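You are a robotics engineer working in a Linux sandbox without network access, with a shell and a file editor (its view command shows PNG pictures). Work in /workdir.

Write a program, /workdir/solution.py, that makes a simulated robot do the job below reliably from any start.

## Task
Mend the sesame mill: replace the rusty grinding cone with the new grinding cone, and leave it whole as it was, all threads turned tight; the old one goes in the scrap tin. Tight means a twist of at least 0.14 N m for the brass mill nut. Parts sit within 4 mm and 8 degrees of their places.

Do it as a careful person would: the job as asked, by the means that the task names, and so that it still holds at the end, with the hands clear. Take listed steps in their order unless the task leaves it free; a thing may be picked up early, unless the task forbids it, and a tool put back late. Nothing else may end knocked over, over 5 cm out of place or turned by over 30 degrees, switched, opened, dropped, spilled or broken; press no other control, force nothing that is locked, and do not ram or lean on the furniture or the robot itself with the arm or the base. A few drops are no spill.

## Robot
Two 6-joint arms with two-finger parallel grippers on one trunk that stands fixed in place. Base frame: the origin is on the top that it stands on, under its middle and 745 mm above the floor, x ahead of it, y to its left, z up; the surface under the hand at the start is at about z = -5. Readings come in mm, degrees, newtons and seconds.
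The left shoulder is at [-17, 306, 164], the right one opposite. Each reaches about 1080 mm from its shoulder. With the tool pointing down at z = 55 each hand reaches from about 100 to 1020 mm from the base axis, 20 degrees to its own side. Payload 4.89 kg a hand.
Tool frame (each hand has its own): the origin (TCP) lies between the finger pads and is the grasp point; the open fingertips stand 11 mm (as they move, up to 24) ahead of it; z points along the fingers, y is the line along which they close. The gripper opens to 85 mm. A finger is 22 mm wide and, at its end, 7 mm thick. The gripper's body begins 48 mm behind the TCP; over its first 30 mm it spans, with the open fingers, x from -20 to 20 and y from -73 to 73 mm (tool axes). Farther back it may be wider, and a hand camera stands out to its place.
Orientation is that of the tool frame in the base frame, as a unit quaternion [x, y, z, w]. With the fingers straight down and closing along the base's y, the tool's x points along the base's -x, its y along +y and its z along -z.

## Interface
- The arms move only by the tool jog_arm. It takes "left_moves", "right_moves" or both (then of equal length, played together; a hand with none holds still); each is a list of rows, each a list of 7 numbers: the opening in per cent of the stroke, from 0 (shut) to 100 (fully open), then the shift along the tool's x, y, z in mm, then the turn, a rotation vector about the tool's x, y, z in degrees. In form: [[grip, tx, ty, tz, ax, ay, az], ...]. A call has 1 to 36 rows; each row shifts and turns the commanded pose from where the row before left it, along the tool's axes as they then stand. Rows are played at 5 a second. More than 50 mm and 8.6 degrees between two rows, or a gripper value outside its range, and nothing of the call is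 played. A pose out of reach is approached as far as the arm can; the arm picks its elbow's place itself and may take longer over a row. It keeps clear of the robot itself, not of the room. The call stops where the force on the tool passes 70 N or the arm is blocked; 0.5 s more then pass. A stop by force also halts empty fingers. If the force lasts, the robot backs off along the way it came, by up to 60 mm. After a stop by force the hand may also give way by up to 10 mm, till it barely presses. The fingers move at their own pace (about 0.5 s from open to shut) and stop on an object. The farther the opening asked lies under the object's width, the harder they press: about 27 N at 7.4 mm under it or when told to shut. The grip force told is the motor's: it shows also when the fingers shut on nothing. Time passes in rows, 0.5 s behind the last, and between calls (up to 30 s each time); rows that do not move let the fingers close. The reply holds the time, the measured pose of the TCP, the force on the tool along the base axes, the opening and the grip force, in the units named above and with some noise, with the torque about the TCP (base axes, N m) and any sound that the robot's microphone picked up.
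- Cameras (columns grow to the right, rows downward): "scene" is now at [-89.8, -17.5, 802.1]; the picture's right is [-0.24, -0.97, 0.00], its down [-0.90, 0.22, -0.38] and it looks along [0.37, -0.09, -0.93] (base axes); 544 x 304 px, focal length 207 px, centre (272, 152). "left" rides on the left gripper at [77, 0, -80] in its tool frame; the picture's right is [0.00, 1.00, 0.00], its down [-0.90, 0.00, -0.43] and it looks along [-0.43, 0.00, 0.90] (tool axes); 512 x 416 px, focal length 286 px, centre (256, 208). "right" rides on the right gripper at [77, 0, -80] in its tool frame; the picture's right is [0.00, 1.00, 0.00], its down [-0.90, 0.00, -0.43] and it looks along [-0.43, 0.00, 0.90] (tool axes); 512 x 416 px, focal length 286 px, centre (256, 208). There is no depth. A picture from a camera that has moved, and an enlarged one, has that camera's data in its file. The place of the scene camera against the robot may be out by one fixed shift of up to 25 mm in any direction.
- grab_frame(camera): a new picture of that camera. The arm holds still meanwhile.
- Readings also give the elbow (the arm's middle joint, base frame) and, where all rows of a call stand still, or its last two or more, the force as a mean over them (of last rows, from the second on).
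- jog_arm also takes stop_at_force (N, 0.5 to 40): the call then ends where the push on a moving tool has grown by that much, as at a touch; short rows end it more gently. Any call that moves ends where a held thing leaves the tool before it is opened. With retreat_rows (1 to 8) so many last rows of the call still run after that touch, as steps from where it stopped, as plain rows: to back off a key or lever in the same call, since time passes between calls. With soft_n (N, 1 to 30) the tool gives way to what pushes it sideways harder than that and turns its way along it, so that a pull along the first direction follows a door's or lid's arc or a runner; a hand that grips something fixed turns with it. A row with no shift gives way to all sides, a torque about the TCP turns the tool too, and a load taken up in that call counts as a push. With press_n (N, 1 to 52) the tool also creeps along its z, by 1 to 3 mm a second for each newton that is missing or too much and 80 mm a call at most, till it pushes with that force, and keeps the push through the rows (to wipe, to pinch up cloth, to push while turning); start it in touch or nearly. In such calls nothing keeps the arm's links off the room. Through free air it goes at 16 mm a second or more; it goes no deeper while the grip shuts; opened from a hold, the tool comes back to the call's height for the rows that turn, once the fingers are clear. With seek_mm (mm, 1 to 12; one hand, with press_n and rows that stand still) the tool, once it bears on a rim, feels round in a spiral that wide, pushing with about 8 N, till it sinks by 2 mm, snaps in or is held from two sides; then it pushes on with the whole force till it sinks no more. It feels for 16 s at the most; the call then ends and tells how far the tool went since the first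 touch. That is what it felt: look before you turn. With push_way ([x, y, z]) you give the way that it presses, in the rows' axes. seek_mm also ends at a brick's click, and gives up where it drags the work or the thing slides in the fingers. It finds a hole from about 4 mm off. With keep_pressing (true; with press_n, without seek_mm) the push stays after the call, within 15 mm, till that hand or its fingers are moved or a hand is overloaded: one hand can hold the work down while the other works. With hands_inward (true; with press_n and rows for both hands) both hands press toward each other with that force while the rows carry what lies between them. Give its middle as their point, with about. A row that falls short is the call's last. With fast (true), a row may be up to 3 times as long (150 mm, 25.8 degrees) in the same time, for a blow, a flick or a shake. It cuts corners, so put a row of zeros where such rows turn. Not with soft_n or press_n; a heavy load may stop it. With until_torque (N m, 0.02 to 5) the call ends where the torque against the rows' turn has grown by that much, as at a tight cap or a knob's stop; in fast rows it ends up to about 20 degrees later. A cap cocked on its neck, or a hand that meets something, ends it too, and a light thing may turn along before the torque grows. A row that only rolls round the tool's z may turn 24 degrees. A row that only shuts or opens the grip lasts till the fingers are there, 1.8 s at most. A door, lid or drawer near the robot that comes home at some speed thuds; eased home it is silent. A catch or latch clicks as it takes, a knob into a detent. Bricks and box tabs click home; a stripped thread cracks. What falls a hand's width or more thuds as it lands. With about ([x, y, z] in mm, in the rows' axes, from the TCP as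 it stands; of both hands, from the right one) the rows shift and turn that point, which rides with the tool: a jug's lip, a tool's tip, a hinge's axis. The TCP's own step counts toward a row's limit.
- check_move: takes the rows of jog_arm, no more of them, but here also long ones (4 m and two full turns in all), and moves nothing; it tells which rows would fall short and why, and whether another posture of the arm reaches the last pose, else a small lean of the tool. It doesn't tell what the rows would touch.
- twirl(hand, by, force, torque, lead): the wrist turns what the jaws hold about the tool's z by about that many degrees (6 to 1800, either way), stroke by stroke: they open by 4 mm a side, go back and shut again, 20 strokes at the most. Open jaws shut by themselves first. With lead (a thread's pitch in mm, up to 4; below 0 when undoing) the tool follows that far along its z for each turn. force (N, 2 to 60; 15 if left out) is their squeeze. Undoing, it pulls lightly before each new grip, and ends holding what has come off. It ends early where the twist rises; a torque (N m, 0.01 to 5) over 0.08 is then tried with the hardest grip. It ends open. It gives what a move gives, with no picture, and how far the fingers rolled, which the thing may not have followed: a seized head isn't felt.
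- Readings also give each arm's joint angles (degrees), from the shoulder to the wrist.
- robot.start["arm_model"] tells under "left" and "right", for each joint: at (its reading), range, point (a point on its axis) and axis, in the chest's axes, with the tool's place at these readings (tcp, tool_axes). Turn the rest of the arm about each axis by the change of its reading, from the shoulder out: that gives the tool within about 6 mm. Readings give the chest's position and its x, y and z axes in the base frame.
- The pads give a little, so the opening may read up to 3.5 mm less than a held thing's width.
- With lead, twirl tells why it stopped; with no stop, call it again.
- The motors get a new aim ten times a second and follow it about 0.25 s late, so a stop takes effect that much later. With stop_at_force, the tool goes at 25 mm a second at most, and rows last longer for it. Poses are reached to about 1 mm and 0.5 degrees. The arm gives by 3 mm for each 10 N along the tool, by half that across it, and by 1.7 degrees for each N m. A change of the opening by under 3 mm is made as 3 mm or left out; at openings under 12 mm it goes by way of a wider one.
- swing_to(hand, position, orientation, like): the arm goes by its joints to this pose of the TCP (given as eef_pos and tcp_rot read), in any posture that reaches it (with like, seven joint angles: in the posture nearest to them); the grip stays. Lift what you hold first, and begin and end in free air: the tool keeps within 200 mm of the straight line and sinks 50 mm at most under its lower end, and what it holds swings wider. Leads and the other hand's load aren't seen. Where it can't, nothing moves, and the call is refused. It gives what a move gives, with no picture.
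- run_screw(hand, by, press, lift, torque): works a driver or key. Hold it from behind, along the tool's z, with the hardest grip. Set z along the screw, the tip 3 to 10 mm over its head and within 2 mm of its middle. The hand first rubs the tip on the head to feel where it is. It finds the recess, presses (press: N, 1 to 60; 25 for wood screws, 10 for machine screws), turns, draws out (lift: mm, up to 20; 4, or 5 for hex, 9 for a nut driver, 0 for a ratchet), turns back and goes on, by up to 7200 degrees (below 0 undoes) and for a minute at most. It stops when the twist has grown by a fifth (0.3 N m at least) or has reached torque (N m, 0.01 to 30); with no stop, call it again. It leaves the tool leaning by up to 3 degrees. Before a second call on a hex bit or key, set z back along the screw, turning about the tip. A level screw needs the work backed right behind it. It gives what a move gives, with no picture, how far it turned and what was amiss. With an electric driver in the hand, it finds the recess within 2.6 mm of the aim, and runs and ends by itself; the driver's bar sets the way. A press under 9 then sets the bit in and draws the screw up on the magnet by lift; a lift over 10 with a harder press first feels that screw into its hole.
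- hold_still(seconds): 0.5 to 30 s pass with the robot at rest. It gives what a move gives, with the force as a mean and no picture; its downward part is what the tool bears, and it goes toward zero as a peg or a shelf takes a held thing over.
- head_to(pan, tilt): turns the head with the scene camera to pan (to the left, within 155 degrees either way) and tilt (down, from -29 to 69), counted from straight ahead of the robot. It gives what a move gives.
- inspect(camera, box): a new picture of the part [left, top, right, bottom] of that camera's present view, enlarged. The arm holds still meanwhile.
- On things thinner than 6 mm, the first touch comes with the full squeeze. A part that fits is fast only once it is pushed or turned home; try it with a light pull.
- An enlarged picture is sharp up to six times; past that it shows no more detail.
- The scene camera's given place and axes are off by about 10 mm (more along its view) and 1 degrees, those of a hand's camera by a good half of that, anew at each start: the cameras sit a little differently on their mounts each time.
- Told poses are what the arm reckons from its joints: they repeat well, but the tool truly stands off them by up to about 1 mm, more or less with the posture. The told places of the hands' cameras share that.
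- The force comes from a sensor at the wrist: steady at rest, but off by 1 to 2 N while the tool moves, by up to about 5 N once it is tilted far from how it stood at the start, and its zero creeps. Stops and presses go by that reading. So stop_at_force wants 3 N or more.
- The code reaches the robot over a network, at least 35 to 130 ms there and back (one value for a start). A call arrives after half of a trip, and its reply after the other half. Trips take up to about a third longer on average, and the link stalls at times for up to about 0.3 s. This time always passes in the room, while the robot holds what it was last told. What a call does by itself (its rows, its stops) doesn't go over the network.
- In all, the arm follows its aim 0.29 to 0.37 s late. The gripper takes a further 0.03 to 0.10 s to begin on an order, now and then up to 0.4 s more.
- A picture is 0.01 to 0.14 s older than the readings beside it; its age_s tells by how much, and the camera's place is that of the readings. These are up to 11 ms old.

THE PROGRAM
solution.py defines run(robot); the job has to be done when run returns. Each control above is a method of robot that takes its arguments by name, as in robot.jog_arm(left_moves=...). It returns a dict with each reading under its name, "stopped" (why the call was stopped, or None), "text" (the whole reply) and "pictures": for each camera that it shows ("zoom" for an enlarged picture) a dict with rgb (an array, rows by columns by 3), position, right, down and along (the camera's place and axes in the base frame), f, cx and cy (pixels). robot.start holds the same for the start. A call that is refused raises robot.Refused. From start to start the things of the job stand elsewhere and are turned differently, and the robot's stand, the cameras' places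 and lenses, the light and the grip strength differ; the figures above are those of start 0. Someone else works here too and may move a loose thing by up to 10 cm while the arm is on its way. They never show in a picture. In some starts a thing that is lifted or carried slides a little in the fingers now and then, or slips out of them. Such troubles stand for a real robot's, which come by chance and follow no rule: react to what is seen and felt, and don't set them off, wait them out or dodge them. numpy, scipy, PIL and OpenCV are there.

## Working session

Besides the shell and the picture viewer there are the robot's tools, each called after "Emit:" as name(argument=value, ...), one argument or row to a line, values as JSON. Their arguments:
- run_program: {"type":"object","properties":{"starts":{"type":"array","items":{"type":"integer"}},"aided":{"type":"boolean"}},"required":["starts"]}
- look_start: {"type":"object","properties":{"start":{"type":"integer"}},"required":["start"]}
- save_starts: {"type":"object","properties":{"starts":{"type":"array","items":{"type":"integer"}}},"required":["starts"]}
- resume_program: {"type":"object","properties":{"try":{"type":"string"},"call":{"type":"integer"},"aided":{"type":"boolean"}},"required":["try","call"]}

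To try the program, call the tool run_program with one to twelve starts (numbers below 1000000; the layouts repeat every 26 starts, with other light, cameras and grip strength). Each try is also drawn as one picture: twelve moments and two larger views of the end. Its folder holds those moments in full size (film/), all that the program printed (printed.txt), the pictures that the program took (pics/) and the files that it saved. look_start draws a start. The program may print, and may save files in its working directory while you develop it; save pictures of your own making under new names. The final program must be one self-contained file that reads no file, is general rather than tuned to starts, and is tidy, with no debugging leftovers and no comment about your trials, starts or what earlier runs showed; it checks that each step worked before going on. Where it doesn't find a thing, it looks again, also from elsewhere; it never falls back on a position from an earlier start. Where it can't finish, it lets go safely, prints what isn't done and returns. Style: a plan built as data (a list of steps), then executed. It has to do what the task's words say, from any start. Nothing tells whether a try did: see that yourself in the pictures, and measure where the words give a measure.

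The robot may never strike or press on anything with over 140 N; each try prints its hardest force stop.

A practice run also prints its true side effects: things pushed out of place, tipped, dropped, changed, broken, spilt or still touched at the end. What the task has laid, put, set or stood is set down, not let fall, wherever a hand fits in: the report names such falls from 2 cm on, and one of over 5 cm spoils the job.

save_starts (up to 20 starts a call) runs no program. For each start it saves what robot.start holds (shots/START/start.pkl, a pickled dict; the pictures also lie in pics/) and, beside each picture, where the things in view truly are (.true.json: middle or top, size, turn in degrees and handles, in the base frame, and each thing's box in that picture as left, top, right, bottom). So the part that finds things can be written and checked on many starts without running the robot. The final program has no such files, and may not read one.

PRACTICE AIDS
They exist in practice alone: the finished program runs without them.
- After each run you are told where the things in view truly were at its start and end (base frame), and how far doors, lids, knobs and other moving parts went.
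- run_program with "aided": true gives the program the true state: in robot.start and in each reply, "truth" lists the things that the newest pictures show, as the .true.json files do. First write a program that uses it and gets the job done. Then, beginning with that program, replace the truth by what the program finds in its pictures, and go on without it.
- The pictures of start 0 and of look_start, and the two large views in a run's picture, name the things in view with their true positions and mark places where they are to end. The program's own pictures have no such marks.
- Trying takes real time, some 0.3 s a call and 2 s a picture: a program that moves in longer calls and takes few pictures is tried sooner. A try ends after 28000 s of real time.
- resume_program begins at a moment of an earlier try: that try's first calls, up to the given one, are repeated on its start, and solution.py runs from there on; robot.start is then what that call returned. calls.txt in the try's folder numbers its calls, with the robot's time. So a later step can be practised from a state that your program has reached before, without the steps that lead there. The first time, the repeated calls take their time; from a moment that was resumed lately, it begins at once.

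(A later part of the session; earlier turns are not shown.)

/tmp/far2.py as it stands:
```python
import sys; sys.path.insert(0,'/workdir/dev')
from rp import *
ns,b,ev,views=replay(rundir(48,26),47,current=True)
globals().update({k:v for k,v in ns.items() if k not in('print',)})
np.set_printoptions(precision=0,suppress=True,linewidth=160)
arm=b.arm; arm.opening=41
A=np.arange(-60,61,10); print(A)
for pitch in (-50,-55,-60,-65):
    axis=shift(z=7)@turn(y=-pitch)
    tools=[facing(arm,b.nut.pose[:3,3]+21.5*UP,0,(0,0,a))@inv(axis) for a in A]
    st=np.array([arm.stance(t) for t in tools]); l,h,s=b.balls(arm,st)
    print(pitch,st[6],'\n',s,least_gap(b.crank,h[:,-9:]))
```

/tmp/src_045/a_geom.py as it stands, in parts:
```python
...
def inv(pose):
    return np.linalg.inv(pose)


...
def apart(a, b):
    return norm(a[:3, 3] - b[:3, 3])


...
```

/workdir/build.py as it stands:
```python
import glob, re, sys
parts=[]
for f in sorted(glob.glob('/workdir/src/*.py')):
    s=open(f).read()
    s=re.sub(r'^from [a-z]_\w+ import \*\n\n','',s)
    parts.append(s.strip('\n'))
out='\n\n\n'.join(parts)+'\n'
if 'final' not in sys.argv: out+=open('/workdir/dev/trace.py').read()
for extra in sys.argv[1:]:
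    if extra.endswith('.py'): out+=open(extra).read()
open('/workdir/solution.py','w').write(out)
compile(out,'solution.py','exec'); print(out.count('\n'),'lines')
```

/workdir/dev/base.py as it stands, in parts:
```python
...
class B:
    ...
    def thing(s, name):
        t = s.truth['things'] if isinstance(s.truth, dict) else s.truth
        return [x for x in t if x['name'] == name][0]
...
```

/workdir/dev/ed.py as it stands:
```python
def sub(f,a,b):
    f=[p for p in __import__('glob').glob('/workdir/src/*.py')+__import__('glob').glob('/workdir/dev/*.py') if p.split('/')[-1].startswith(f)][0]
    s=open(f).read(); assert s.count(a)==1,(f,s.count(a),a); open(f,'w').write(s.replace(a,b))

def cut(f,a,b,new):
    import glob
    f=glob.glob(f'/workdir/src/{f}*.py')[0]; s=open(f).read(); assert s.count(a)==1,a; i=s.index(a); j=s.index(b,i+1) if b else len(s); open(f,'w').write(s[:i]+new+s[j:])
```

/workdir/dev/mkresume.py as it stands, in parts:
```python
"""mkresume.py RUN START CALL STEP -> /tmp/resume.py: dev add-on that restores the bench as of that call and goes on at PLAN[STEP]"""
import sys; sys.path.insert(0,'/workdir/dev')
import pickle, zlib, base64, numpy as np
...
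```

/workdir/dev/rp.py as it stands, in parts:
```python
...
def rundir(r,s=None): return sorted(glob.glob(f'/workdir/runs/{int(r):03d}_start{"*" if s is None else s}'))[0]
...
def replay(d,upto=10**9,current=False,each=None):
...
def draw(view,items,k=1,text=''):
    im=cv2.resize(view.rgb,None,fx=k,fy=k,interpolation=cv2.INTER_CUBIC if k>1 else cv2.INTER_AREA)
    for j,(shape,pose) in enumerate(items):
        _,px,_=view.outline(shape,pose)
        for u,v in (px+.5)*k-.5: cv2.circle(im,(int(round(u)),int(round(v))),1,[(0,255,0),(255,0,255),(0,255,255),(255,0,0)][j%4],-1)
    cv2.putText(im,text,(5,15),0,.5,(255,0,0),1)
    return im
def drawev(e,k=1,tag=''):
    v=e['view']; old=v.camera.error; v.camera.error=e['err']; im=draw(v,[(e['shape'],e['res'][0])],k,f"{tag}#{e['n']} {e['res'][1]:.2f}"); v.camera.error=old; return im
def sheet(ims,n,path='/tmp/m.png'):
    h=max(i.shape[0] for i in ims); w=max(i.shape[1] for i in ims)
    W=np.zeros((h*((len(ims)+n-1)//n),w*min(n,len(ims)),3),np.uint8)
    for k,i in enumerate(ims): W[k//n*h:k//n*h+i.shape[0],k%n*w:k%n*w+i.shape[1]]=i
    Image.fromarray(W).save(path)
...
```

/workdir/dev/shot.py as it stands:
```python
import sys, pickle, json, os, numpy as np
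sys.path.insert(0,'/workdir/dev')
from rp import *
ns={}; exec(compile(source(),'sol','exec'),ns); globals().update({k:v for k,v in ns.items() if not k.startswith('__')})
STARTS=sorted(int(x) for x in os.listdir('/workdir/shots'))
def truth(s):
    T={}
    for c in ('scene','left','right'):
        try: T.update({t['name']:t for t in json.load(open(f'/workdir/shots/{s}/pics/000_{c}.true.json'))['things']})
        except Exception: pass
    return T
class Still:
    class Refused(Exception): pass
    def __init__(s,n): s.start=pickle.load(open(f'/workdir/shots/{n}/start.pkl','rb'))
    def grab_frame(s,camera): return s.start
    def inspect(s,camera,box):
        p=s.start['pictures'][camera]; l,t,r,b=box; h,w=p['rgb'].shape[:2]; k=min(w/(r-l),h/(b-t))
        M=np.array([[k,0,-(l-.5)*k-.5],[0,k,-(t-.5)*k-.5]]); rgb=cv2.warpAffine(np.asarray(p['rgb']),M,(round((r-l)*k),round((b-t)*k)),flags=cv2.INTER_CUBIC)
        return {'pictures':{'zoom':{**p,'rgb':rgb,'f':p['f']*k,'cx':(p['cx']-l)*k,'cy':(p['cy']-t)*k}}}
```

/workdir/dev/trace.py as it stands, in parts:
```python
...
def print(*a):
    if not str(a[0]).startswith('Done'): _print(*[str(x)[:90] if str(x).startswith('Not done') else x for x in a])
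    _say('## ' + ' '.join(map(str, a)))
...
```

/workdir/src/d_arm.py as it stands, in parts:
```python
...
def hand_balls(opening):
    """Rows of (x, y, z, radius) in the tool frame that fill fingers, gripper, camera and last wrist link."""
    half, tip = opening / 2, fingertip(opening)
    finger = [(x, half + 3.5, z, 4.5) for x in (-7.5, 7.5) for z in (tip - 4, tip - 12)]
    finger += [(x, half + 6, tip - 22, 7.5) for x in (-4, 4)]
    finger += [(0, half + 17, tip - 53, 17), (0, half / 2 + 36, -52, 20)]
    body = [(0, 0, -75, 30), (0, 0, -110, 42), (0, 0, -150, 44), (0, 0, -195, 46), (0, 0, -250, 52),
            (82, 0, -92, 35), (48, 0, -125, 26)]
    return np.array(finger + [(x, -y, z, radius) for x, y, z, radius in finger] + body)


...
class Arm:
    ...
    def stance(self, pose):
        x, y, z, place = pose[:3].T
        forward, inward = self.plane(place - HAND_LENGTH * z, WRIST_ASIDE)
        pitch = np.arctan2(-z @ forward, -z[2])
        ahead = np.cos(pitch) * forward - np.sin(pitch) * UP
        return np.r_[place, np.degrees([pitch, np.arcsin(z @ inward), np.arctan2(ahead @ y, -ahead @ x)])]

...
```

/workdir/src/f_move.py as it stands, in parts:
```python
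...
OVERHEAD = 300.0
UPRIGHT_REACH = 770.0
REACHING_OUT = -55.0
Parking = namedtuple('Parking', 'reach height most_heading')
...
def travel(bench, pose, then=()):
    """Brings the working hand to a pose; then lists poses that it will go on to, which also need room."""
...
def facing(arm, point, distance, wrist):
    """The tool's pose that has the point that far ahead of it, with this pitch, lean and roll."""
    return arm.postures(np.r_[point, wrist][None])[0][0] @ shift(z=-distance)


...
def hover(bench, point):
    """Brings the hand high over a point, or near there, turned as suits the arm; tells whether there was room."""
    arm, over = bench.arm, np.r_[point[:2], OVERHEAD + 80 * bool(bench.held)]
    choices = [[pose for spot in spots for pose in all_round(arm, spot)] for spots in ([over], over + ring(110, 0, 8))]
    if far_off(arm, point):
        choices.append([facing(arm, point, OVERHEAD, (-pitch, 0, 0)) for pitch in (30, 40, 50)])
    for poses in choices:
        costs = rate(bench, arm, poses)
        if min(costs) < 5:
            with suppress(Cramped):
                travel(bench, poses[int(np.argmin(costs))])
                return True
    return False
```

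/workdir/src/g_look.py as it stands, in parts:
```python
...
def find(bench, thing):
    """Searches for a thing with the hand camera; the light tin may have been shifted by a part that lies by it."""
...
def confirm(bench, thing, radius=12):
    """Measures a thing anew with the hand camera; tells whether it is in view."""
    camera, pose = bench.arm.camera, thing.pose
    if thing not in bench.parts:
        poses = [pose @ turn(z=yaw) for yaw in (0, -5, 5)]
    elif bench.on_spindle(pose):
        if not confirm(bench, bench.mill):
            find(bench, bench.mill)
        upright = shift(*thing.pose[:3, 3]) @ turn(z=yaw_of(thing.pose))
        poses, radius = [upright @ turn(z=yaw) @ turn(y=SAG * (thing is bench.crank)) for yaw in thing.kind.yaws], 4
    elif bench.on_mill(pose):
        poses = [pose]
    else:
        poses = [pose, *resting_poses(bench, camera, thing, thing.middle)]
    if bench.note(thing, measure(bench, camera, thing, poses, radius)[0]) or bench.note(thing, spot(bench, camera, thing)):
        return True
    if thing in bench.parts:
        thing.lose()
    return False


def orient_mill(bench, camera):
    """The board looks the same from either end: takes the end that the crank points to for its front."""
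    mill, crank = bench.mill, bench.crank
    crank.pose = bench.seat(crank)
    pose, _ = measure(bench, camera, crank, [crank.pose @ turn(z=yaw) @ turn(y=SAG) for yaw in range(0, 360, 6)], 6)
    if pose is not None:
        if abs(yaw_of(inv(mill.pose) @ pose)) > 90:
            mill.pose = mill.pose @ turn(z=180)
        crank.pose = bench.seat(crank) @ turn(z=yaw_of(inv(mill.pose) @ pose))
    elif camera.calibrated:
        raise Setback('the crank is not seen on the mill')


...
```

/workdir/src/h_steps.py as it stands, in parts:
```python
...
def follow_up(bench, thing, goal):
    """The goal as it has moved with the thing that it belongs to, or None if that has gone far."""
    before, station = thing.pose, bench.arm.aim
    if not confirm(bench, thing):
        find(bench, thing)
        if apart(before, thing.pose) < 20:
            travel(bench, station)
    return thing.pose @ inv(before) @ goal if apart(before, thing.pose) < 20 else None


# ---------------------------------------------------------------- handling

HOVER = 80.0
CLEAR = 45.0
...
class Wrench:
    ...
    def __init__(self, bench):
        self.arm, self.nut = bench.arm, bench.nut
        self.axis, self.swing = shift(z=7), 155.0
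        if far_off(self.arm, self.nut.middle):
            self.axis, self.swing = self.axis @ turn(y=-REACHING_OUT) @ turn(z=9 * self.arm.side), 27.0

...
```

```bash
cd /workdir && cat dev/lg.sh; dev/lg.sh 53 26 "reach_for" 36 170; python dev/rp.py raw 53 26 $(grep -E "inspect|grab" runs/053_start26/calls.txt | awk '$1>48 {print $1}' | head -6)
```

```text
#!/bin/bash
# lg.sh RUN START FROM-regex [lines]
sed -n "/$3/,\$p" /workdir/runs/$(printf %03d $1)_start$2/log.txt | grep -v "^  match\|^  confirm\|^> confirm\| inspect \|choose_grasp" | sed -E "s/measure\((\w+), ([a-z ]+), .*, ([0-9]+)\) =/measure \1 \2 r\3/; s/jog_ //; s/'stop_at_force': 10.0/S/; s/^ +/ /; s/(travel\(\([^)]*\)).*/\1/; s/; the commanded pose.*//; s/, /,/g" | cut -c1-${5:-170} | head -${4:-50}
> reach_for(nut,on the table)
> travel((127.55 1398.03 254.20 y-124.6 t125.0)
 #49 t106.4 l26 g44  [127.2,1397.7,253.8] F[0.2,-0.6,-0.6] M[0.11,-0.02,0.03] w37.7 f0.0 r-31.9  
 measure left mill r12 [None,0.27]
 #51 grab_frame {'camera': 'left'} 
 measure left mill r35 [None,0.16]
 measure left mill r35 [None,0.07]
 measure left mill r35 [None,0.09]
 measure left mill r35 [None,0.04]
 spot(left,mill) = None
> find(mill)
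> travel((172.82 1263.95 228.61 y-88.6 t140.0)
 #56 t115.2 l13 g44  [172.9,1263.4,228.9] F[0.1,0.0,-0.5] M[0.07,0.01,0.02] w37.7 f0.1 r0.1  
 #57 grab_frame {'camera': 'left'} 
 measure left mill r35 [(168.00 1457.55 -1.20 y6.5 t0.0),0.47]
 measure left mill r35 [(167.85 1456.63 -1.20 y88.6 t0.0),0.71]
 spot(left,mill) = (167.85 1456.63 -1.20 y88.6 t0.0)
 measure left nut r4 [None,0.22]
 #61 grab_frame {'camera': 'left'} 
 measure left nut r35 [None,0.06]
 measure left nut r35 [None,0.09]
 measure left nut r35 [None,0.08]
 measure left nut r35 [None,0.11]
 spot(left,nut) = None
> find(nut)
> travel((172.72 1263.86 412.61 y-88.6 t140.0)
 #66 t126.1 l6 g44  [173.2,1264.2,412.7] F[-0.2,0.1,-0.2] M[0.02,-0.04,-0.03] w37.7 f0.1 r0.1  
 #67 grab_frame {'camera': 'left'} 
 measure left nut r35 [None,0.15]
 measure left nut r35 [None,0.19]
 measure left nut r35 [None,0.08]
 spot(left,nut) = None
 measure scene nut r35 [None,0.24]
 measure scene nut r35 [None,0.22]
 measure scene nut r35 [None,0.23]
 measure scene nut r35 [None,0.06]
```

View /tmp/m.png

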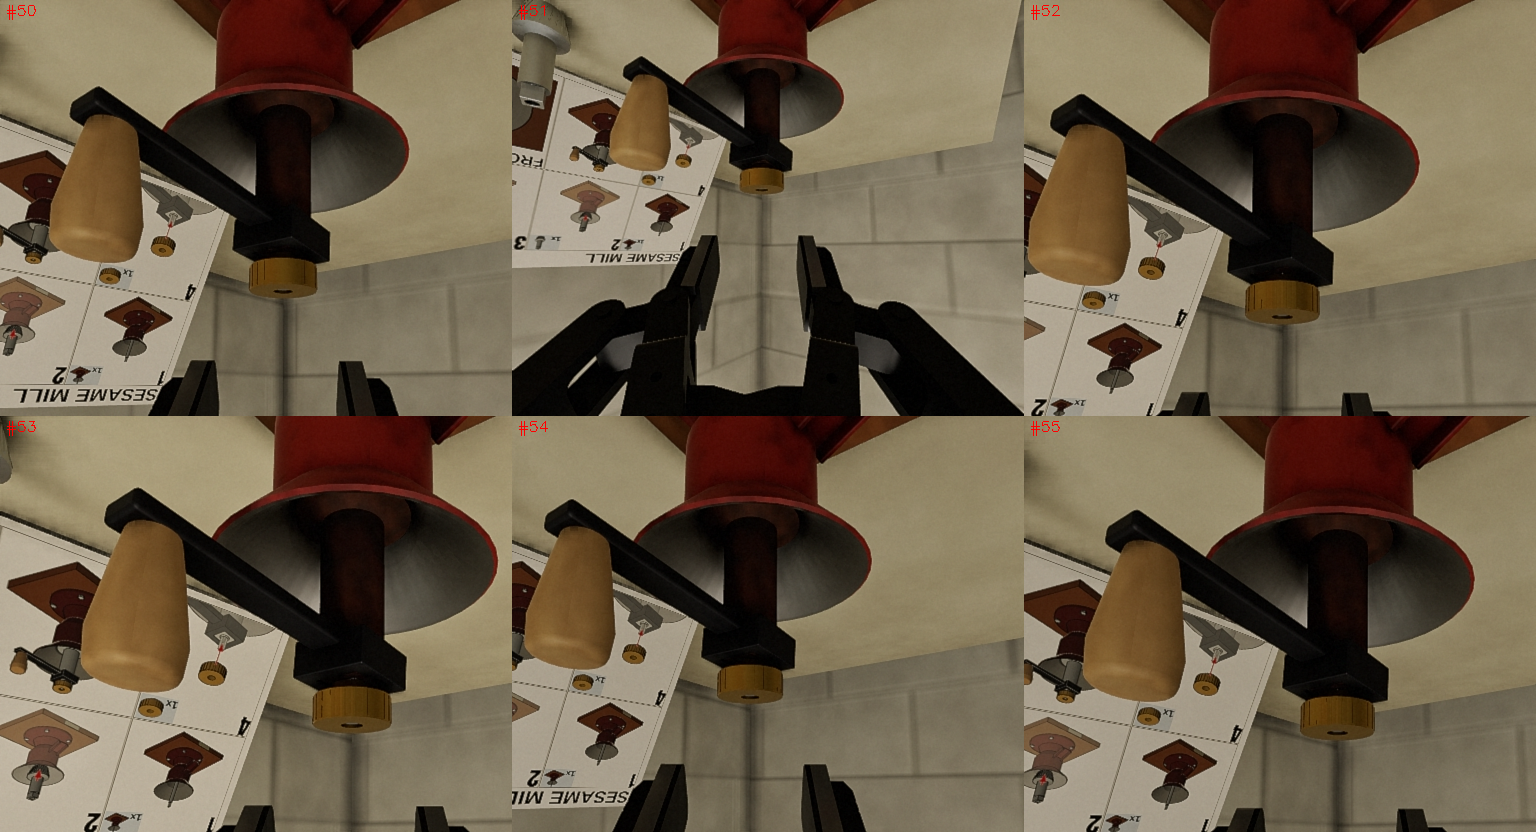

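```bash
cd /workdir && cat > /tmp/e.py <<'EOF'
import sys; sys.path.insert(0,'/workdir/dev')
from ed import *
sub('g_', """        if not confirm(bench, bench.mill):
            find(bench, bench.mill)
        upright""", """        has_stayed(bench, bench.mill)
        upright""")
sub('g_', "def orient_mill(bench, camera):", '''def has_stayed(bench, thing):
    """Measures the mill or the tin anew, and tells whether it is about where it was; then the hand is where it was, too."""
    before, station = thing.pose, bench.arm.aim
    if not confirm(bench, thing):
        find(bench, thing)
        if apart(before, thing.pose) < 20:
            travel(bench, station)
    return apart(before, thing.pose) < 20


def orient_mill(bench, camera):''')
cut('h_', "    before, station = thing.pose, bench.arm.aim\n", "\n\n# ---------------------------------------------------------------- handling", """    local = inv(thing.pose) @ goal
    return thing.pose @ local if has_stayed(bench, thing) else None
""")
sub('f_', "[facing(arm, point, OVERHEAD, (-pitch, 0, 0)) for pitch in (30, 40, 50)]", "[facing(arm, point, OVERHEAD, (-pitch, -20, 0)) for pitch in (30, 40, 50)]")
EOF
python /tmp/e.py && python build.py && cat dev/mkresume.py
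```

```text
2170 lines
"""mkresume.py RUN START CALL STEP -> /tmp/resume.py: dev add-on that restores the bench as of that call and goes on at PLAN[STEP]"""
import sys; sys.path.insert(0,'/workdir/dev')
import pickle, zlib, base64, numpy as np
from rp import *
r,s,call,step=map(int,sys.argv[1:5]); d=rundir(r,s)
ns,b,_,_=replay(d,call,each=lambda *a:None)
rec=pickle.load(open(d+'/rec.pkl','rb')); start=unpack(rec[0][2])
for p in start['pictures'].values(): p['rgb']=p['rgb']*0
st=dict(start=start,arm=b.arm.name,readings={k:v for k,v in b.link.readings.items() if k!='pictures'},poses={n:(t.pose,t.last_pose) for n,t in b.things.items()},ground=b.ground.__dict__,
 arms={a.name:(a.aim,a.opening,a.camera.error,a.camera.calibrated) for a in (b.arm,b.idle)},off=b.head_offset,held=b.held and b.held.name,hold=b.hold)
open('/tmp/resume.py','w').write('''

# ---- development only: resume
import base64 as _b64
_ST = _pk.loads(_zl.decompress(_b64.b64decode(%r)))
_init0 = Bench.__init__
def _resumed(b, robot):
    robot.start = _ST['start']; _init0(b, robot)
    if b.arm.name != _ST['arm']: b.arm, b.idle = b.idle, b.arm
    b.link.readings.update(_ST['readings']); b.ground.__dict__.update(_ST['ground']); b.correct_head(_ST['off'])
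    for n, p in _ST['poses'].items(): b.things[n].pose, b.things[n].last_pose = p
    for a in (b.arm, b.idle): a.aim, a.opening, a.camera.error, a.camera.calibrated = _ST['arms'][a.name]
    b.held, b.hold = b.things.get(_ST['held']), _ST['hold']
Bench.__init__ = _resumed
PLAN = PLAN[%d:]
'''%(base64.b64encode(zlib.compress(pickle.dumps(st))).decode(),step))
```

Emit:
run_program(
  starts=[26],
  aided=true,
)

```text
start 26: the program ran to its end; ended at 756 s after 451 calls; force stops 0; side effects: none; picture: runs/054_start26/film.png
truly, at the start (base frame, mm): sesame mill middle [168.0, 1456.0, 98.0], turned -91.0 degrees; new grinding cone middle [389.0, 1381.0, 48.0], turned 110.0 degrees; mill crank middle [167.0, 1413.0, 186.0], turned -91.0 degrees; scrap tin top [117.0, 1172.0, 2.0], turned -127.0 degrees; seeder cover middle [308.0, 85.0, 11.0], turned -90.0 degrees; bean seeder leaflet middle [561.0, -172.0, 131.0], turned -90.0 degrees; seeder drum middle [272.0, -170.0, 26.0], turned -90.0 degrees; shed crock middle [598.0, 828.0, 74.0], turned -90.0 degrees
truly, at the end (base frame, mm): sesame mill middle [168.0, 1456.0, 98.0], turned -91.0 degrees; new grinding cone middle [389.0, 1381.0, 48.0], turned 110.0 degrees; mill crank middle [167.0, 1413.0, 186.0], turned -91.0 degrees; brass mill nut middle [168.0, 1456.0, 198.0], turned -48.0 degrees; rusty grinding cone middle [168.0, 1456.0, 131.0], turned -91.0 degrees; scrap tin top [117.0, 1172.0, 2.0], turned -127.0 degrees; seeder cover middle [308.0, 85.0, 11.0], turned -90.0 degrees; scrap tin middle [117.0, 1172.0, 13.0], turned -127.0 degrees; bean seeder leaflet middle [561.0, -172.0, 131.0], turned -90.0 degrees; seeder drum middle [272.0, -170.0, 26.0], turned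 -90.0 degrees; sesame mill leaflet middle [562.0, 1511.0, 131.0], turned -82.0 degrees
Setback: the hand has no room to set the nut down.
Setback: the hand has no room to set the nut down.
Setback: the hand has no room to set the nut down.
Setback: the hand has no room to set the nut down.
Setback: the hand has no room to set the nut down.
Setback: the hand has no room to set the nut down.
Setback: the hand has no room to set the nut down.
Setback: the hand has no room to set the nut down.
Setback: the hand has no room to set the nut down.
Setback: the hand has no room to set the nut down.
Not done: unscrew the nut and lay it aside; lift off the crank and lay it aside; put the r
calls 451 cpu 85
```

```bash
cd /workdir && dev/lg.sh 54 26 "> unscrew" 24 130; echo ...; grep -n "comes_off.*True" runs/054_start26/log.txt; dev/lg.sh 54 26 "comes_off.*True" 16 170
```

```text
> unscrew()
 #62 t126.5 l2 g48  [164.4,1450.6,208.5] F[0.5,-0.2,-0.7] M[0.07,0.02,0.03] w41.6 f0.0 r-28.7  
 #63 t127.4 l1 g48  [164.3,1450.6,208.5] F[0.6,0.0,-0.6] M[0.05,0.04,0.03] w41.6 f0.1 r-28.7  
 #64 t128.3 l1 g48  [163.5,1454.0,208.6] F[0.6,0.7,-0.6] M[0.01,0.01,-0.04] w41.6 f0.1 r-28.8  
 #65 t129.6 l3 g48  [163.4,1454.0,208.7] F[0.7,0.4,-0.5] M[0.01,0.03,0.0] w41.6 f0.1 r-28.7  
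 #66 t130.9 l2 g0  [165.6,1453.3,208.7] F[4.0,-3.6,-0.4] M[-0.09,-0.09,0.06] w29.3 f39.3 r-28.8  
 TRUE sesame mill ([168.0,1456.0,98.0],-92.0,0)
 TRUE mill crank ([167.0,1413.0,186.0],-92.0,4)
 TRUE brass mill nut ([168.0,1456.0,190.0],-92.0,0)
 TRUE rusty grinding cone ([168.0,1456.0,131.0],-92.0,0)
 #67 t133.0 l7 g0  [168.9,1453.1,208.8] F[1.7,-0.1,-1.0] M[0.14,-0.01,0.02] w27.6 f39.9 r13.1  
 TRUE brass mill nut ([168.0,1456.0,190.0],-48.0,0)
 #68 t134.6 l4 g0  [168.9,1453.1,208.9] F[1.5,-1.3,-5.2] M[0.13,-0.01,0.03] w27.6 f39.8 r13.0  
 comes_off(0.50) = False
 #69 t136.7 l2 g48  [168.9,1453.1,208.8] F[-0.4,0.1,-0.7] M[0.1,-0.02,-0.02] w41.6 f0.0 r13.0  
 #70 t138.8 l7 g48  [163.1,1453.3,211.2] F[0.1,-0.2,-1.1] M[0.11,-0.05,-0.02] w41.6 f0.0 r-29.0  
 #71 t139.7 l1 g48  [164.1,1453.6,210.3] F[0.5,0.2,-0.6] M[0.03,0.01,0.0] w41.6 f0.1 r-28.8  
 #72 t141.1 l3 g48  [164.1,1453.5,210.1] F[0.5,0.3,-0.7] M[0.03,0.01,-0.01] w41.6 f0.1 r-28.8  
 #73 t143.0 l2 g0  [165.4,1452.8,210.3] F[3.3,-1.6,-0.4] M[0.0,0.02,0.05] w28.8 f39.8 r-28.8  
 TRUE brass mill nut ([168.0,1456.0,190.0],-49.0,0)
 #74 t145.1 l7 g0  [169.3,1452.7,210.3] F[1.8,-0.2,-0.8] M[0.06,-0.03,-0.03] w27.6 f40.0 r13.1  
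 TRUE brass mill nut ([168.0,1456.0,191.0],-2.0,0)
 #75 t146.6 l4 g0  [169.3,1452.7,210.3] F[2.6,0.4,-3.6] M[0.11,-0.02,0.0] w27.6 f40.0 r13.1  
 comes_off(0.70) = False
...
771:  comes_off(0.60) = True
 comes_off(0.60) = True
 #436 t730.0 l2 g0  [169.0,1452.7,220.4] F[0.6,0.0,-2.1] M[0.19,0.09,0.08] w27.6 f38.3 r13.0  
 #437 t731.5 l4 g0  [169.6,1452.1,268.3] F[0.5,0.3,-1.8] M[0.12,0.06,0.08] w27.6 f38.4 r13.0  
 TRUE brass mill nut ([169.0,1456.0,250.0],-48.0,0)
> put(nut,on the table)
 measure_hold() = True hold [19.12  0.   18.3 ] rv [-47.29   0.29]
## Setback: the hand has no room to set the nut down.
> recover()
> put(nut,on the table)
 measure_hold() = True hold [19.33  0.03 17.45] rv [-46.83   0.3 ]
## Setback: the hand has no room to set the nut down.
> recover()
> put(nut,on the table)
 measure_hold() = True hold [19.36  0.01 17.37] rv [-46.8    0.31]
## Setback: the hand has no room to set the nut down.
> recover()
```

```bash
cd /workdir && cat > /tmp/v.py <<'EOF'
import sys; sys.path.insert(0,'/workdir/dev')
from rp import *
ns,b,ev,views=replay(rundir(54,26),439)
print(b.arm.stance(b.arm.pose).round(1), ns['tilt_of'](b.arm.pose))
sheet([ev[-2]['view'].rgb,drawev(ev[-2]),drawev(ev[-1])],3)
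EOF
OMP_NUM_THREADS=1 python /tmp/v.py
```

```text
[ 169.6 1452.1  268.3  -52.9  -18.3  -13. ] 124.90147810856965
```

View /tmp/m.png

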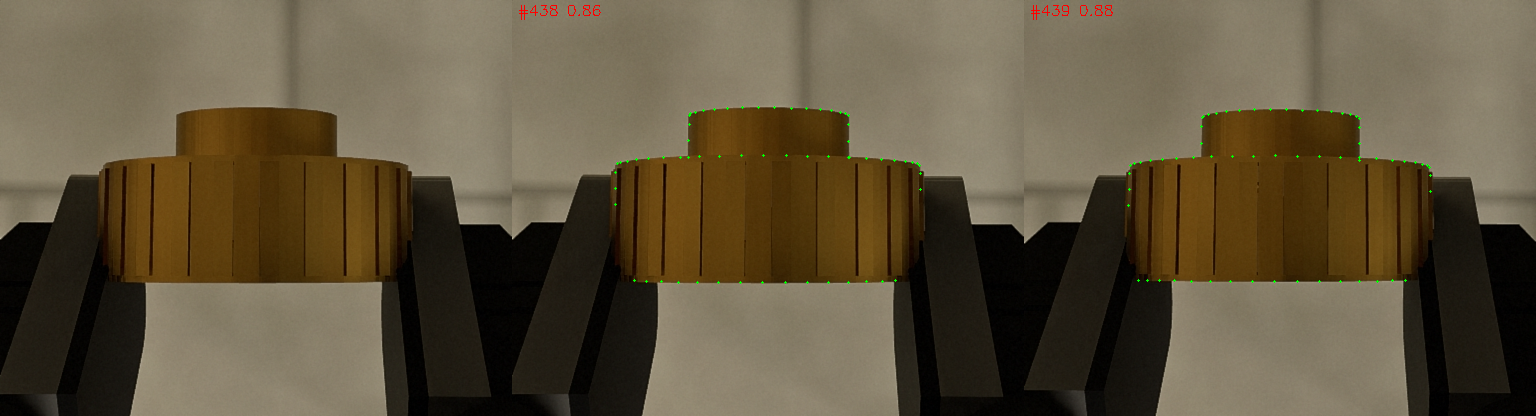

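```bash
cd /workdir && cat > /tmp/e.py <<'EOF'
import sys; sys.path.insert(0,'/workdir/dev')
from ed import *
sub('f_', "REACHING_OUT = -55.0", "REACHING_OUT = -48.0")
sub('h_', "self.arm.side), 27.0", "self.arm.side), 18.0")
sub('d_', "(82, 0, -92, 35)", "(81, 0, -103, 35)")
EOF
python /tmp/e.py && python build.py && sed -i 's/for pitch in .*/for pitch in (-45,-48):/; s/A=np.arange(-60,61,10)/A=np.arange(-21,40,5)/; s/rundir(48,26),47,current=True/rundir(54,26),47,current=False/' /tmp/far2.py && OMP_NUM_THREADS=1 python /tmp/far2.py; cat dev/kin.py | cut -c1-200
```

```text
2170 lines
[-21 -16 -11  -6  -1   4   9  14  19  24  29  34  39]
-45 [ 167. 1452.  209.  -44.    8.    8.] 
 [-10.  -0.   7.  10.  13.  14.  15.  14.  13.  11.   7.   0. -10.] [10.  5. -1. -3. -6. -8. -5. -2. -0.  8. 14. 15. 15.]
-48 [ 167. 1452.  209.  -47.    8.    7.] 
 [-1.  7. 12. 15. 18. 19. 19. 19. 18. 16. 13.  8.  0.] [10.  1. -0. -3. -6. -8. -4. -2.  0.  4. 12. 12. 12.]
"""kinematic dry run with perfect perception: kin.py [drop] starts..."""
import sys,time; sys.path.insert(0,'/workdir/dev')
from shot import *
from multiprocessing import Pool
cv2.setNumThreads(1)
NAMES={'mill':('sesame mill',0),'scrap tin':('scrap tin',0),'leaflet':('sesame mill leaflet',0),'new cone':('new grinding cone',0)}
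LEAF={0:(-155,-313,98),3:(-197,-178,98),16:(-188,-230,87)}
def true_poses(s):
    T=truth(s); P={}; m=T['sesame mill']; z=m['centre'][2]-99.5
    for n,(k,_) in NAMES.items():
        if k not in T: continue
        t=T[k]; c=t.get('centre',t.get('top')); a=turn(z=t['yaw'])
        if n=='new cone' and t.get('tilt',0)>10: a=turn(z={69:-117.6,147:3.5,43:-173}.get(s,t['yaw']-70))@turn(y=t['tilt'])@turn(z=22.5)
        P[n]=KINDS[n].laid(a,c,z) if n!='leaflet' else shift(c[0],c[1],z)@a
    if 'leaflet' not in P and s%26 in LEAF: x,y,a=LEAF[s%26]; P['leaflet']=shift(x,y,z)@turn(z=a)
    for n in ('nut','crank','rusty cone'): P[n]=P['mill']@shift(z=KINDS[n].seat)
    return P
class Kin(Still):
    def __init__(s,n):
        super().__init__(n); s.P=true_poses(n); s.pose={}; s.t=0; s.held=None; s.nudges=0
        for h in ('left','right'):
            p=shift(*s.start[h+'_eef_pos']); p[:3,:3]=Rotation.from_quat(s.start[h+'_tcp_rot']).as_matrix(); s.pose[h]=p
    def head_to(s,**k): return {}
    def jog_arm(s,**k):
        h='left' if 'left_moves' in k else 'right'
        for r in k[h+'_moves']:
            q=s.pose[h]; s.pose[h]=s.pose[h]@shift(*r[1:4])@turn(*r[4:]); s.t+=.2; d=(s.pose[h]-q)[:3,3]
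            if r[0]==0 and not s.held and k.get('stop_at_force')==6 and abs(d[2])<.5:
                n=min(('nut','crank','rusty cone','new cone'),key=lambda n:norm(apply(s.P[n],KINDS[n].shape.points)-apply(q,(0,0,22))).min()); s.P[n]=shift(*d*60/72)@s.P[n]; s.nudges+=.5
        p=s.pose[h]; w=r[0]*.85; s.t+=.7
        if s.held and s.held[2]==h:
            s.P[s.held[0]]=p@s.held[1]
            if w>s.held[3]: s.held=None
        elif not s.held:
            d,n,W=min((norm(apply(s.P[n],(x,0,z))-apply(p,(0,0,15))),n,W) for n in ('nut','crank','rusty cone','new cone') if n in s.P for x,z,W,_,_ in KINDS[n].waists)
            if w<W and d<12: s.held=n,inv(p)@s.P[n],h,W
        g=bool(s.held) and s.held[2]==h
        return {'stopped':None,h+'_eef_pos':p[:3,3],h+'_tcp_rot':Rotation.from_matrix(p[:3,:3]).as_quat(),h+'_grip_width':s.held[3] if g else w,h+'_moment':[0,0,.3*g]}
def dry(job,verbose=False):
    s,seed=job; out=[]; N={'print':lambda *a:out.append(a[0][:60]) if not a[0].startswith(('Done','The nut')) else None}; exec(compile(source(),'sol','exec'),N); rob=Kin(s); t0=time.process_time(); rn
    def sees(b,cam,t):
        if t.name not in rob.P: return False
        v=N['View'].__new__(N['View']); v.camera=cam; v.told=cam.carrier()@cam.mount; v.f=cam.f; v.centre=cam.centre; v.rgb=np.zeros((*cam.size[::-1],1)); v.screens=b.screens(cam,t)
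        return N['exposure'](v,t.kind.shape,rob.P[t.name])>.6 or (t in (b.leaflet,b.mill,b.tin) and cam is b.head)
    N['spot']=lambda b,c,t: rob.P[t.name] if sees(b,c,t) else None
    N['measure']=lambda b,c,t,*a: (N['spot'](b,c,t),.7)
    N['match']=lambda *a: (rob.P['mill'],.7); N['fit_camera']=lambda *a,**k:(np.eye(4),rob.P['mill']); N['agreement']=lambda *a:.7
    N['Bench'].close_up=lambda *a:None; N['Ground'].update=lambda *a:None; pic=N['Bench'].picture; N['Bench'].picture=lambda b,c,*a: pic(b,c,*a) if c is b.head else None
    def mh(b): N['keep_hold'](b); return True
    N['measure_hold']=mh; N['comes_off']=lambda *a:True; N['wedged_nut']=lambda *a:None
    def lower(b,tool,e): b.arm.glide(tool); return True
    N['lower']=lower; lg=N['let_go']; info=[]; B=[]
    def let_go(b):
        info.append('%s%s%.0f/%.0f'%(b.arm.name[0].upper(),b.held.name[:2],N['slant'](b.hold),N['slant'](b.arm.pose))); p=b.held; lg(b)
        if p is b.nut and b.on_spindle(p.pose): rob.P['nut']=b.seat(p)
    N['let_go']=let_go; jog=N['Arm'].jog; least=[99,'']
    cal=N['calibrate']
    def calibrate(b,*a):
        B.append(b); return cal(b,*a)
    N['calibrate']=calibrate
    put=N['put']; count=[rng.integers(6) if seed else -1]
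    def putter(b,part,place):
        count[0]-=1
        if count[0]==-1:
            g=b.ground; gap=np.min([t.distance(g.points+15*UP) for t in b.standing([part])],0); gap=np.minimum(gap,MAST.distance(g.points+15*UP)); gap=np.where((signed_distance(~g.bare)>5)|(norm(g.poi
            for tr in range(99999):
                C=(g.points[(gap>10)&(norm(g.points-(rob.P['new cone']+rob.P['mill']+rob.P['scrap tin'])[:3,3]/3)<280)&((gap<35+tr/10)&(norm(g.points)<110+tr/5)|('CORNER' not in os.environ))])
                if not len(C): continue
                c=rng.choice(C); r=rng.integers('cone' in part.name,len(part.kind.rests))
                p=part.kind.laid(turn(z=rng.uniform(0,360))@part.kind.rests[r][0],c,b.floor(c))
                if g.look_up(gap,apply(p,part.kind.shape.points)).min()>3: break
            rob.P[part.name]=p; rob.held=None; b.arm.jog([b.arm.aim]); info.append('<%s%s r%d>'%(part.name[:3],c[:2].astype(int),r))
        return put(b,part,place)
    N['put']=putter
    if verbose: return N,rob,B,out
    try: N['run'](rob)
    except Exception as e: import traceback; out.append(traceback.format_exc()[-500:])
    return '%s n%.0f %.0fs cpu%.0f %s %s'%(job,rob.nudges,rob.t,time.process_time()-t0,' '.join(i for k,i in enumerate(info) if not i.endswith(tuple(c+x for c in 'ure' for x in ('0/0','0/4'))) or k==0
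if __name__=='__main__':
    A=[a for a in sys.argv[1:] if a!='drop']; jobs=[tuple(map(int,(a+':0').split(':')[:2])) for a in A] or [(s,s+1+int(os.environ.get('SEED',0)) if 'drop' in sys.argv else 0) for s in STARTS if s<=52 
    for r in Pool(2).imap(dry,jobs): print(r,flush=True)
```

```bash
cd /workdir && sed -i 's/self.arm.side), 18.0/self.arm.side), 20.0/' src/h_steps.py && python build.py && OMP_NUM_THREADS=1 timeout 550 python dev/kin.py 26 1
```

```text
2170 lines
(26, 0) n0 213s cpu35 Lnu48/48 Lcr45/45 Lru60/60 Lne60/60 Lcr45/45 ['Not done: fit the crank; set the nut on the s', 'Setback: the left arm has no clear way.', 'Setback: the mill is nowhere to be seen.']
(1, 0) n0 185s cpu44 Lnu0/0 Lru15/15 
```

Emit:
run_program(
  starts=[26],
  aided=true,
)

```text
start 26: the program ran to its end; ended at 1605 s after 867 calls; force stops 0; side effects: none; picture: runs/055_start26/film.png
truly, at the start (base frame, mm): sesame mill middle [168.0, 1456.0, 98.0], turned -91.0 degrees; new grinding cone middle [389.0, 1381.0, 48.0], turned 110.0 degrees; mill crank middle [167.0, 1413.0, 186.0], turned -91.0 degrees; scrap tin top [117.0, 1172.0, 2.0], turned -127.0 degrees; seeder cover middle [308.0, 85.0, 11.0], turned -90.0 degrees; bean seeder leaflet middle [561.0, -172.0, 131.0], turned -90.0 degrees; seeder drum middle [272.0, -170.0, 26.0], turned -90.0 degrees; shed crock middle [598.0, 828.0, 74.0], turned -90.0 degrees
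truly, at the end (base frame, mm): sesame mill middle [168.0, 1456.0, 98.0], turned -92.0 degrees; new grinding cone middle [389.0, 1381.0, 48.0], turned 110.0 degrees; rusty grinding cone middle [169.0, 1456.0, 131.0], turned -91.0 degrees; seeder cover middle [308.0, 85.0, 11.0], turned -90.0 degrees; seed brush middle [164.0, 97.0, 11.0], turned -90.0 degrees; seed roller middle [163.0, 11.0, 11.0], turned -90.0 degrees; seeder drum middle [272.0, -170.0, 26.0], turned -90.0 degrees
Setback: the rusty cone is nowhere to be seen.
Setback: the hand has no room to look at the mill.
Setback: the rusty cone is nowhere to be seen.
Setback: the hand has no room to look at the mill.
Setback: the rusty cone is nowhere to be seen.
Setback: the hand has no room to look at the mill.
Setback: the rusty cone is nowhere to be seen.
Setback: the hand has no room to look at the mill.
Setback: the rusty cone is nowhere to be seen.
Setback: the hand has no room to look at the mill.
Not done: put the rusty cone in the scrap tin; fit the new cone; fit the crank; set the nu
calls 867 cpu 685
```

```bash
cd /workdir && dev/lg.sh 55 26 "comes_off.*True" 400 130 | grep -v "^ #\|r35 \[None\|TRUE" | head -75
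```

```text
 comes_off(0.20) = True
> put(nut,on the table)
 measure_hold() = True hold [17.94  0.51 19.  ] rv [-42.41  -0.54]
> travel((285.41 1278.03 70.34 y-85.2 t132.3)
 measure_hold() = True hold [17.87  0.58 19.15] rv [-42.38  -0.47]
 lower((285.52 1277.89 25.39 y-85.3 t132.3),0.00) = True
> let_go()
 measure left nut r12 [(285.16 1282.09 -0.91 y-64.6 t0.1),0.83]
## Done: unscrew the nut and lay it aside.
> take(crank,on the table)
> reach_for(crank,on the table)
> travel((167.04 1391.89 251.62 y-91.2 t135.0)
 measure left mill r12 [(167.88 1455.49 -0.72 y-91.3 t0.0),0.51]
 measure left crank r4 [(167.87 1455.00 168.08 y-91.5 t4.8),0.59]
> travel((166.19 1383.52 246.25 y-91.7 t130.2)
 reach_for(crank,on the table) = [(8.19 -0.01 27.27 y-0.0 t135.0) ..4]
> put(crank,on the table)
 measure_hold() = False hold [12.97 -0.01 25.18] rv [-40.33  -0.3 ]
> travel((149.83 1031.49 71.30 y-89.8 t135.3)
 measure_hold() = False hold [12.97 -0.01 25.18] rv [-40.33  -0.3 ]
 lower((149.83 1031.49 26.30 y-89.8 t135.3),0.00) = True
> let_go()
 measure left crank r12 [(149.54 1040.14 -0.86 y-89.9 t0.6),0.69]
## Done: lift off the crank and lay it aside.
> take(rusty cone,in the scrap tin)
> reach_for(rusty cone,in the scrap tin)
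> travel((196.69 1381.21 200.28 y-68.8 t120.0)
 measure left mill r12 [(169.05 1454.20 -0.72 y-91.0 t0.0),0.46]
 measure left rusty cone r4 [None,0.41]
 spot(left,rusty cone) = None
> find(rusty cone)
> travel((259.46 1232.86 263.49 y-93.2 t127.2)
 spot(left,rusty cone) = None
 spot(scene,rusty cone) = None
> travel((282.75 1175.69 180.49 y-95.2 t127.2)
 spot(left,rusty cone) = None
> travel((286.14 1376.97 180.49 y-94.3 t127.2)
 spot(left,rusty cone) = None
 spot(scene,rusty cone) = None
> travel((200.00 1200.00 300.00 y-90.4 t180.0)
 spot(left,rusty cone) = None
> travel((322.22 1122.22 300.00 y-100.2 t180.0)
 spot(left,rusty cone) = None
 spot(scene,rusty cone) = None
> travel((200.00 1000.00 300.00 y-90.6 t180.0)
 spot(left,rusty cone) = None
> travel((200.00 800.00 300.00 y-90.9 t180.0)
 spot(left,rusty cone) = None
> travel((200.00 600.00 300.00 y-91.9 t180.0)
 spot(left,rusty cone) = None
 spot(scene,rusty cone) = None
> travel((310.00 400.00 300.00 y-152.3 t180.0)
 spot(left,rusty cone) = None
> travel((277.78 122.22 300.00 y147.5 t180.0)
 spot(left,rusty cone) = None
## Setback: the rusty cone is nowhere to be seen.
> recover()
## Setback: the hand has no room to look at the mill.
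> recover()
> take(rusty cone,in the scrap tin)
> reach_for(rusty cone,in the scrap tin)
> find(rusty cone)
> travel((261.39 1267.55 298.23 y-93.2 t136.0)
 spot(left,rusty cone) = None
 spot(scene,rusty cone) = None
> travel((285.88 1210.29 215.23 y-95.2 t136.0)
 spot(left,rusty cone) = None
> travel((286.14 1376.97 180.49 y-94.3 t127.2)
 spot(left,rusty cone) = None
 spot(scene,rusty cone) = None
> travel((200.00 1200.00 300.00 y-90.4 t180.0)
 spot(left,rusty cone) = None
> travel((322.22 1122.22 300.00 y-100.2 t180.0)
 spot(left,rusty cone) = None
 spot(scene,rusty cone) = None
```

```bash
cd /workdir && awk '/> put\(crank/{f=1} f&&/inspect|grab_frame|match/{print substr($0,1,150)}' runs/055_start26/log.txt | head -19
```

```text
     #510 inspect {'camera': 'left', 'box': [0, 0, 512, 416]} 
  match(., [(167.35 1455.60 250.02 y-91.1 t5.0) ..9], 8, [5 ..6], (167.20 1444.80 276.20 y-91.5 t130.3)) = [(161.33 1387.35 251.45 y-91.4 t0.7), 0.23]
     #511 inspect {'camera': 'left', 'box': [0, 0, 512, 416]} 
  match(., [(167.35 1455.60 250.02 y-91.1 t5.0) ..27], 8, [5 ..6], (167.20 1444.80 276.20 y-91.5 t130.3)) = [(161.29 1387.59 251.55 y-91.2 t0.6), 0.23
     #513 inspect {'camera': 'left', 'box': [0, 0, 512, 416]} 
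  match(., [(151.52 1039.76 44.97 y-89.7 t0.2) ..9], 8, [5 ..6], (151.30 1031.30 72.00 y-89.4 t135.4)) = [(150.20 1055.62 42.71 y-90.3 t1.7), 0.09]
     #514 inspect {'camera': 'left', 'box': [0, 0, 512, 416]} 
  match(., [(151.52 1039.76 44.97 y-89.7 t0.2) ..27], 8, [5 ..6], (151.30 1031.30 72.00 y-89.4 t135.4)) = [(148.34 1033.92 40.88 y-89.5 t3.3), 0.23]
     #515 grab_frame {'camera': 'left'} 
     #524 inspect {'camera': 'left', 'box': [85, 9, 406, 270]} 
  match(., [(149.97 1040.30 -0.86 y-89.9 t0.6) ..49], 12, [10 ..6]) = [(149.54 1040.14 -0.86 y-89.9 t0.6), 0.69]
  match(., [(197.75 1021.71 18.14 y180.0 t162.7) ..48], 12, [10 ..6]) = [(125.25 1052.58 17.43 y-74.5 t161.5), 0.21]
  match(., [(107.15 1011.61 13.32 y0.0 t53.2) ..96], 12, [10 ..6]) = [(153.98 1035.64 13.51 y-113.1 t55.6), 0.09]
  match(., [(109.02 1035.23 16.07 y0.0 t90.0) ..96], 12, [10 ..6]) = [(138.19 961.89 15.05 y94.0 t87.5), 0.18]
     #526 inspect {'camera': 'left', 'box': [87, 0, 459, 302]} 
  match(., [(167.88 1455.49 -0.72 y-91.3 t0.0), (167.88 1455.49 -0.72 y-96.3 t0.0), (167.88 1455.49 -0.72 y-86.3 t0.0)], 12, [10 ..6]) = [(169.05 1454
     #527 inspect {'camera': 'left', 'box': [144, 73, 357, 246]} 
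  match(., [(169.05 1454.20 82.28 y-133.0 t0.0) ..15], 4, [5 ..6]) = [(167.82 1456.85 82.04 y-90.7 t0.0), 0.41]
     #528 grab_frame {'camera': 'left'} 
```

```bash
cd /workdir && cat > /tmp/v.py <<'EOF'
import sys; sys.path.insert(0,'/workdir/dev')
from rp import *
ns,b,ev,views=replay(rundir(55,26),527)
E={e['n']:e for e in ev}
sheet([draw(E[510]['view'],[(E[510]['shape'],E[510]['poses'][0])]),draw(E[513]['view'],[(E[513]['shape'],E[513]['poses'][0])]),drawev(E[526]),drawev(E[527])],2)
EOF
OMP_NUM_THREADS=1 python /tmp/v.py
```

```text
(no output)
```

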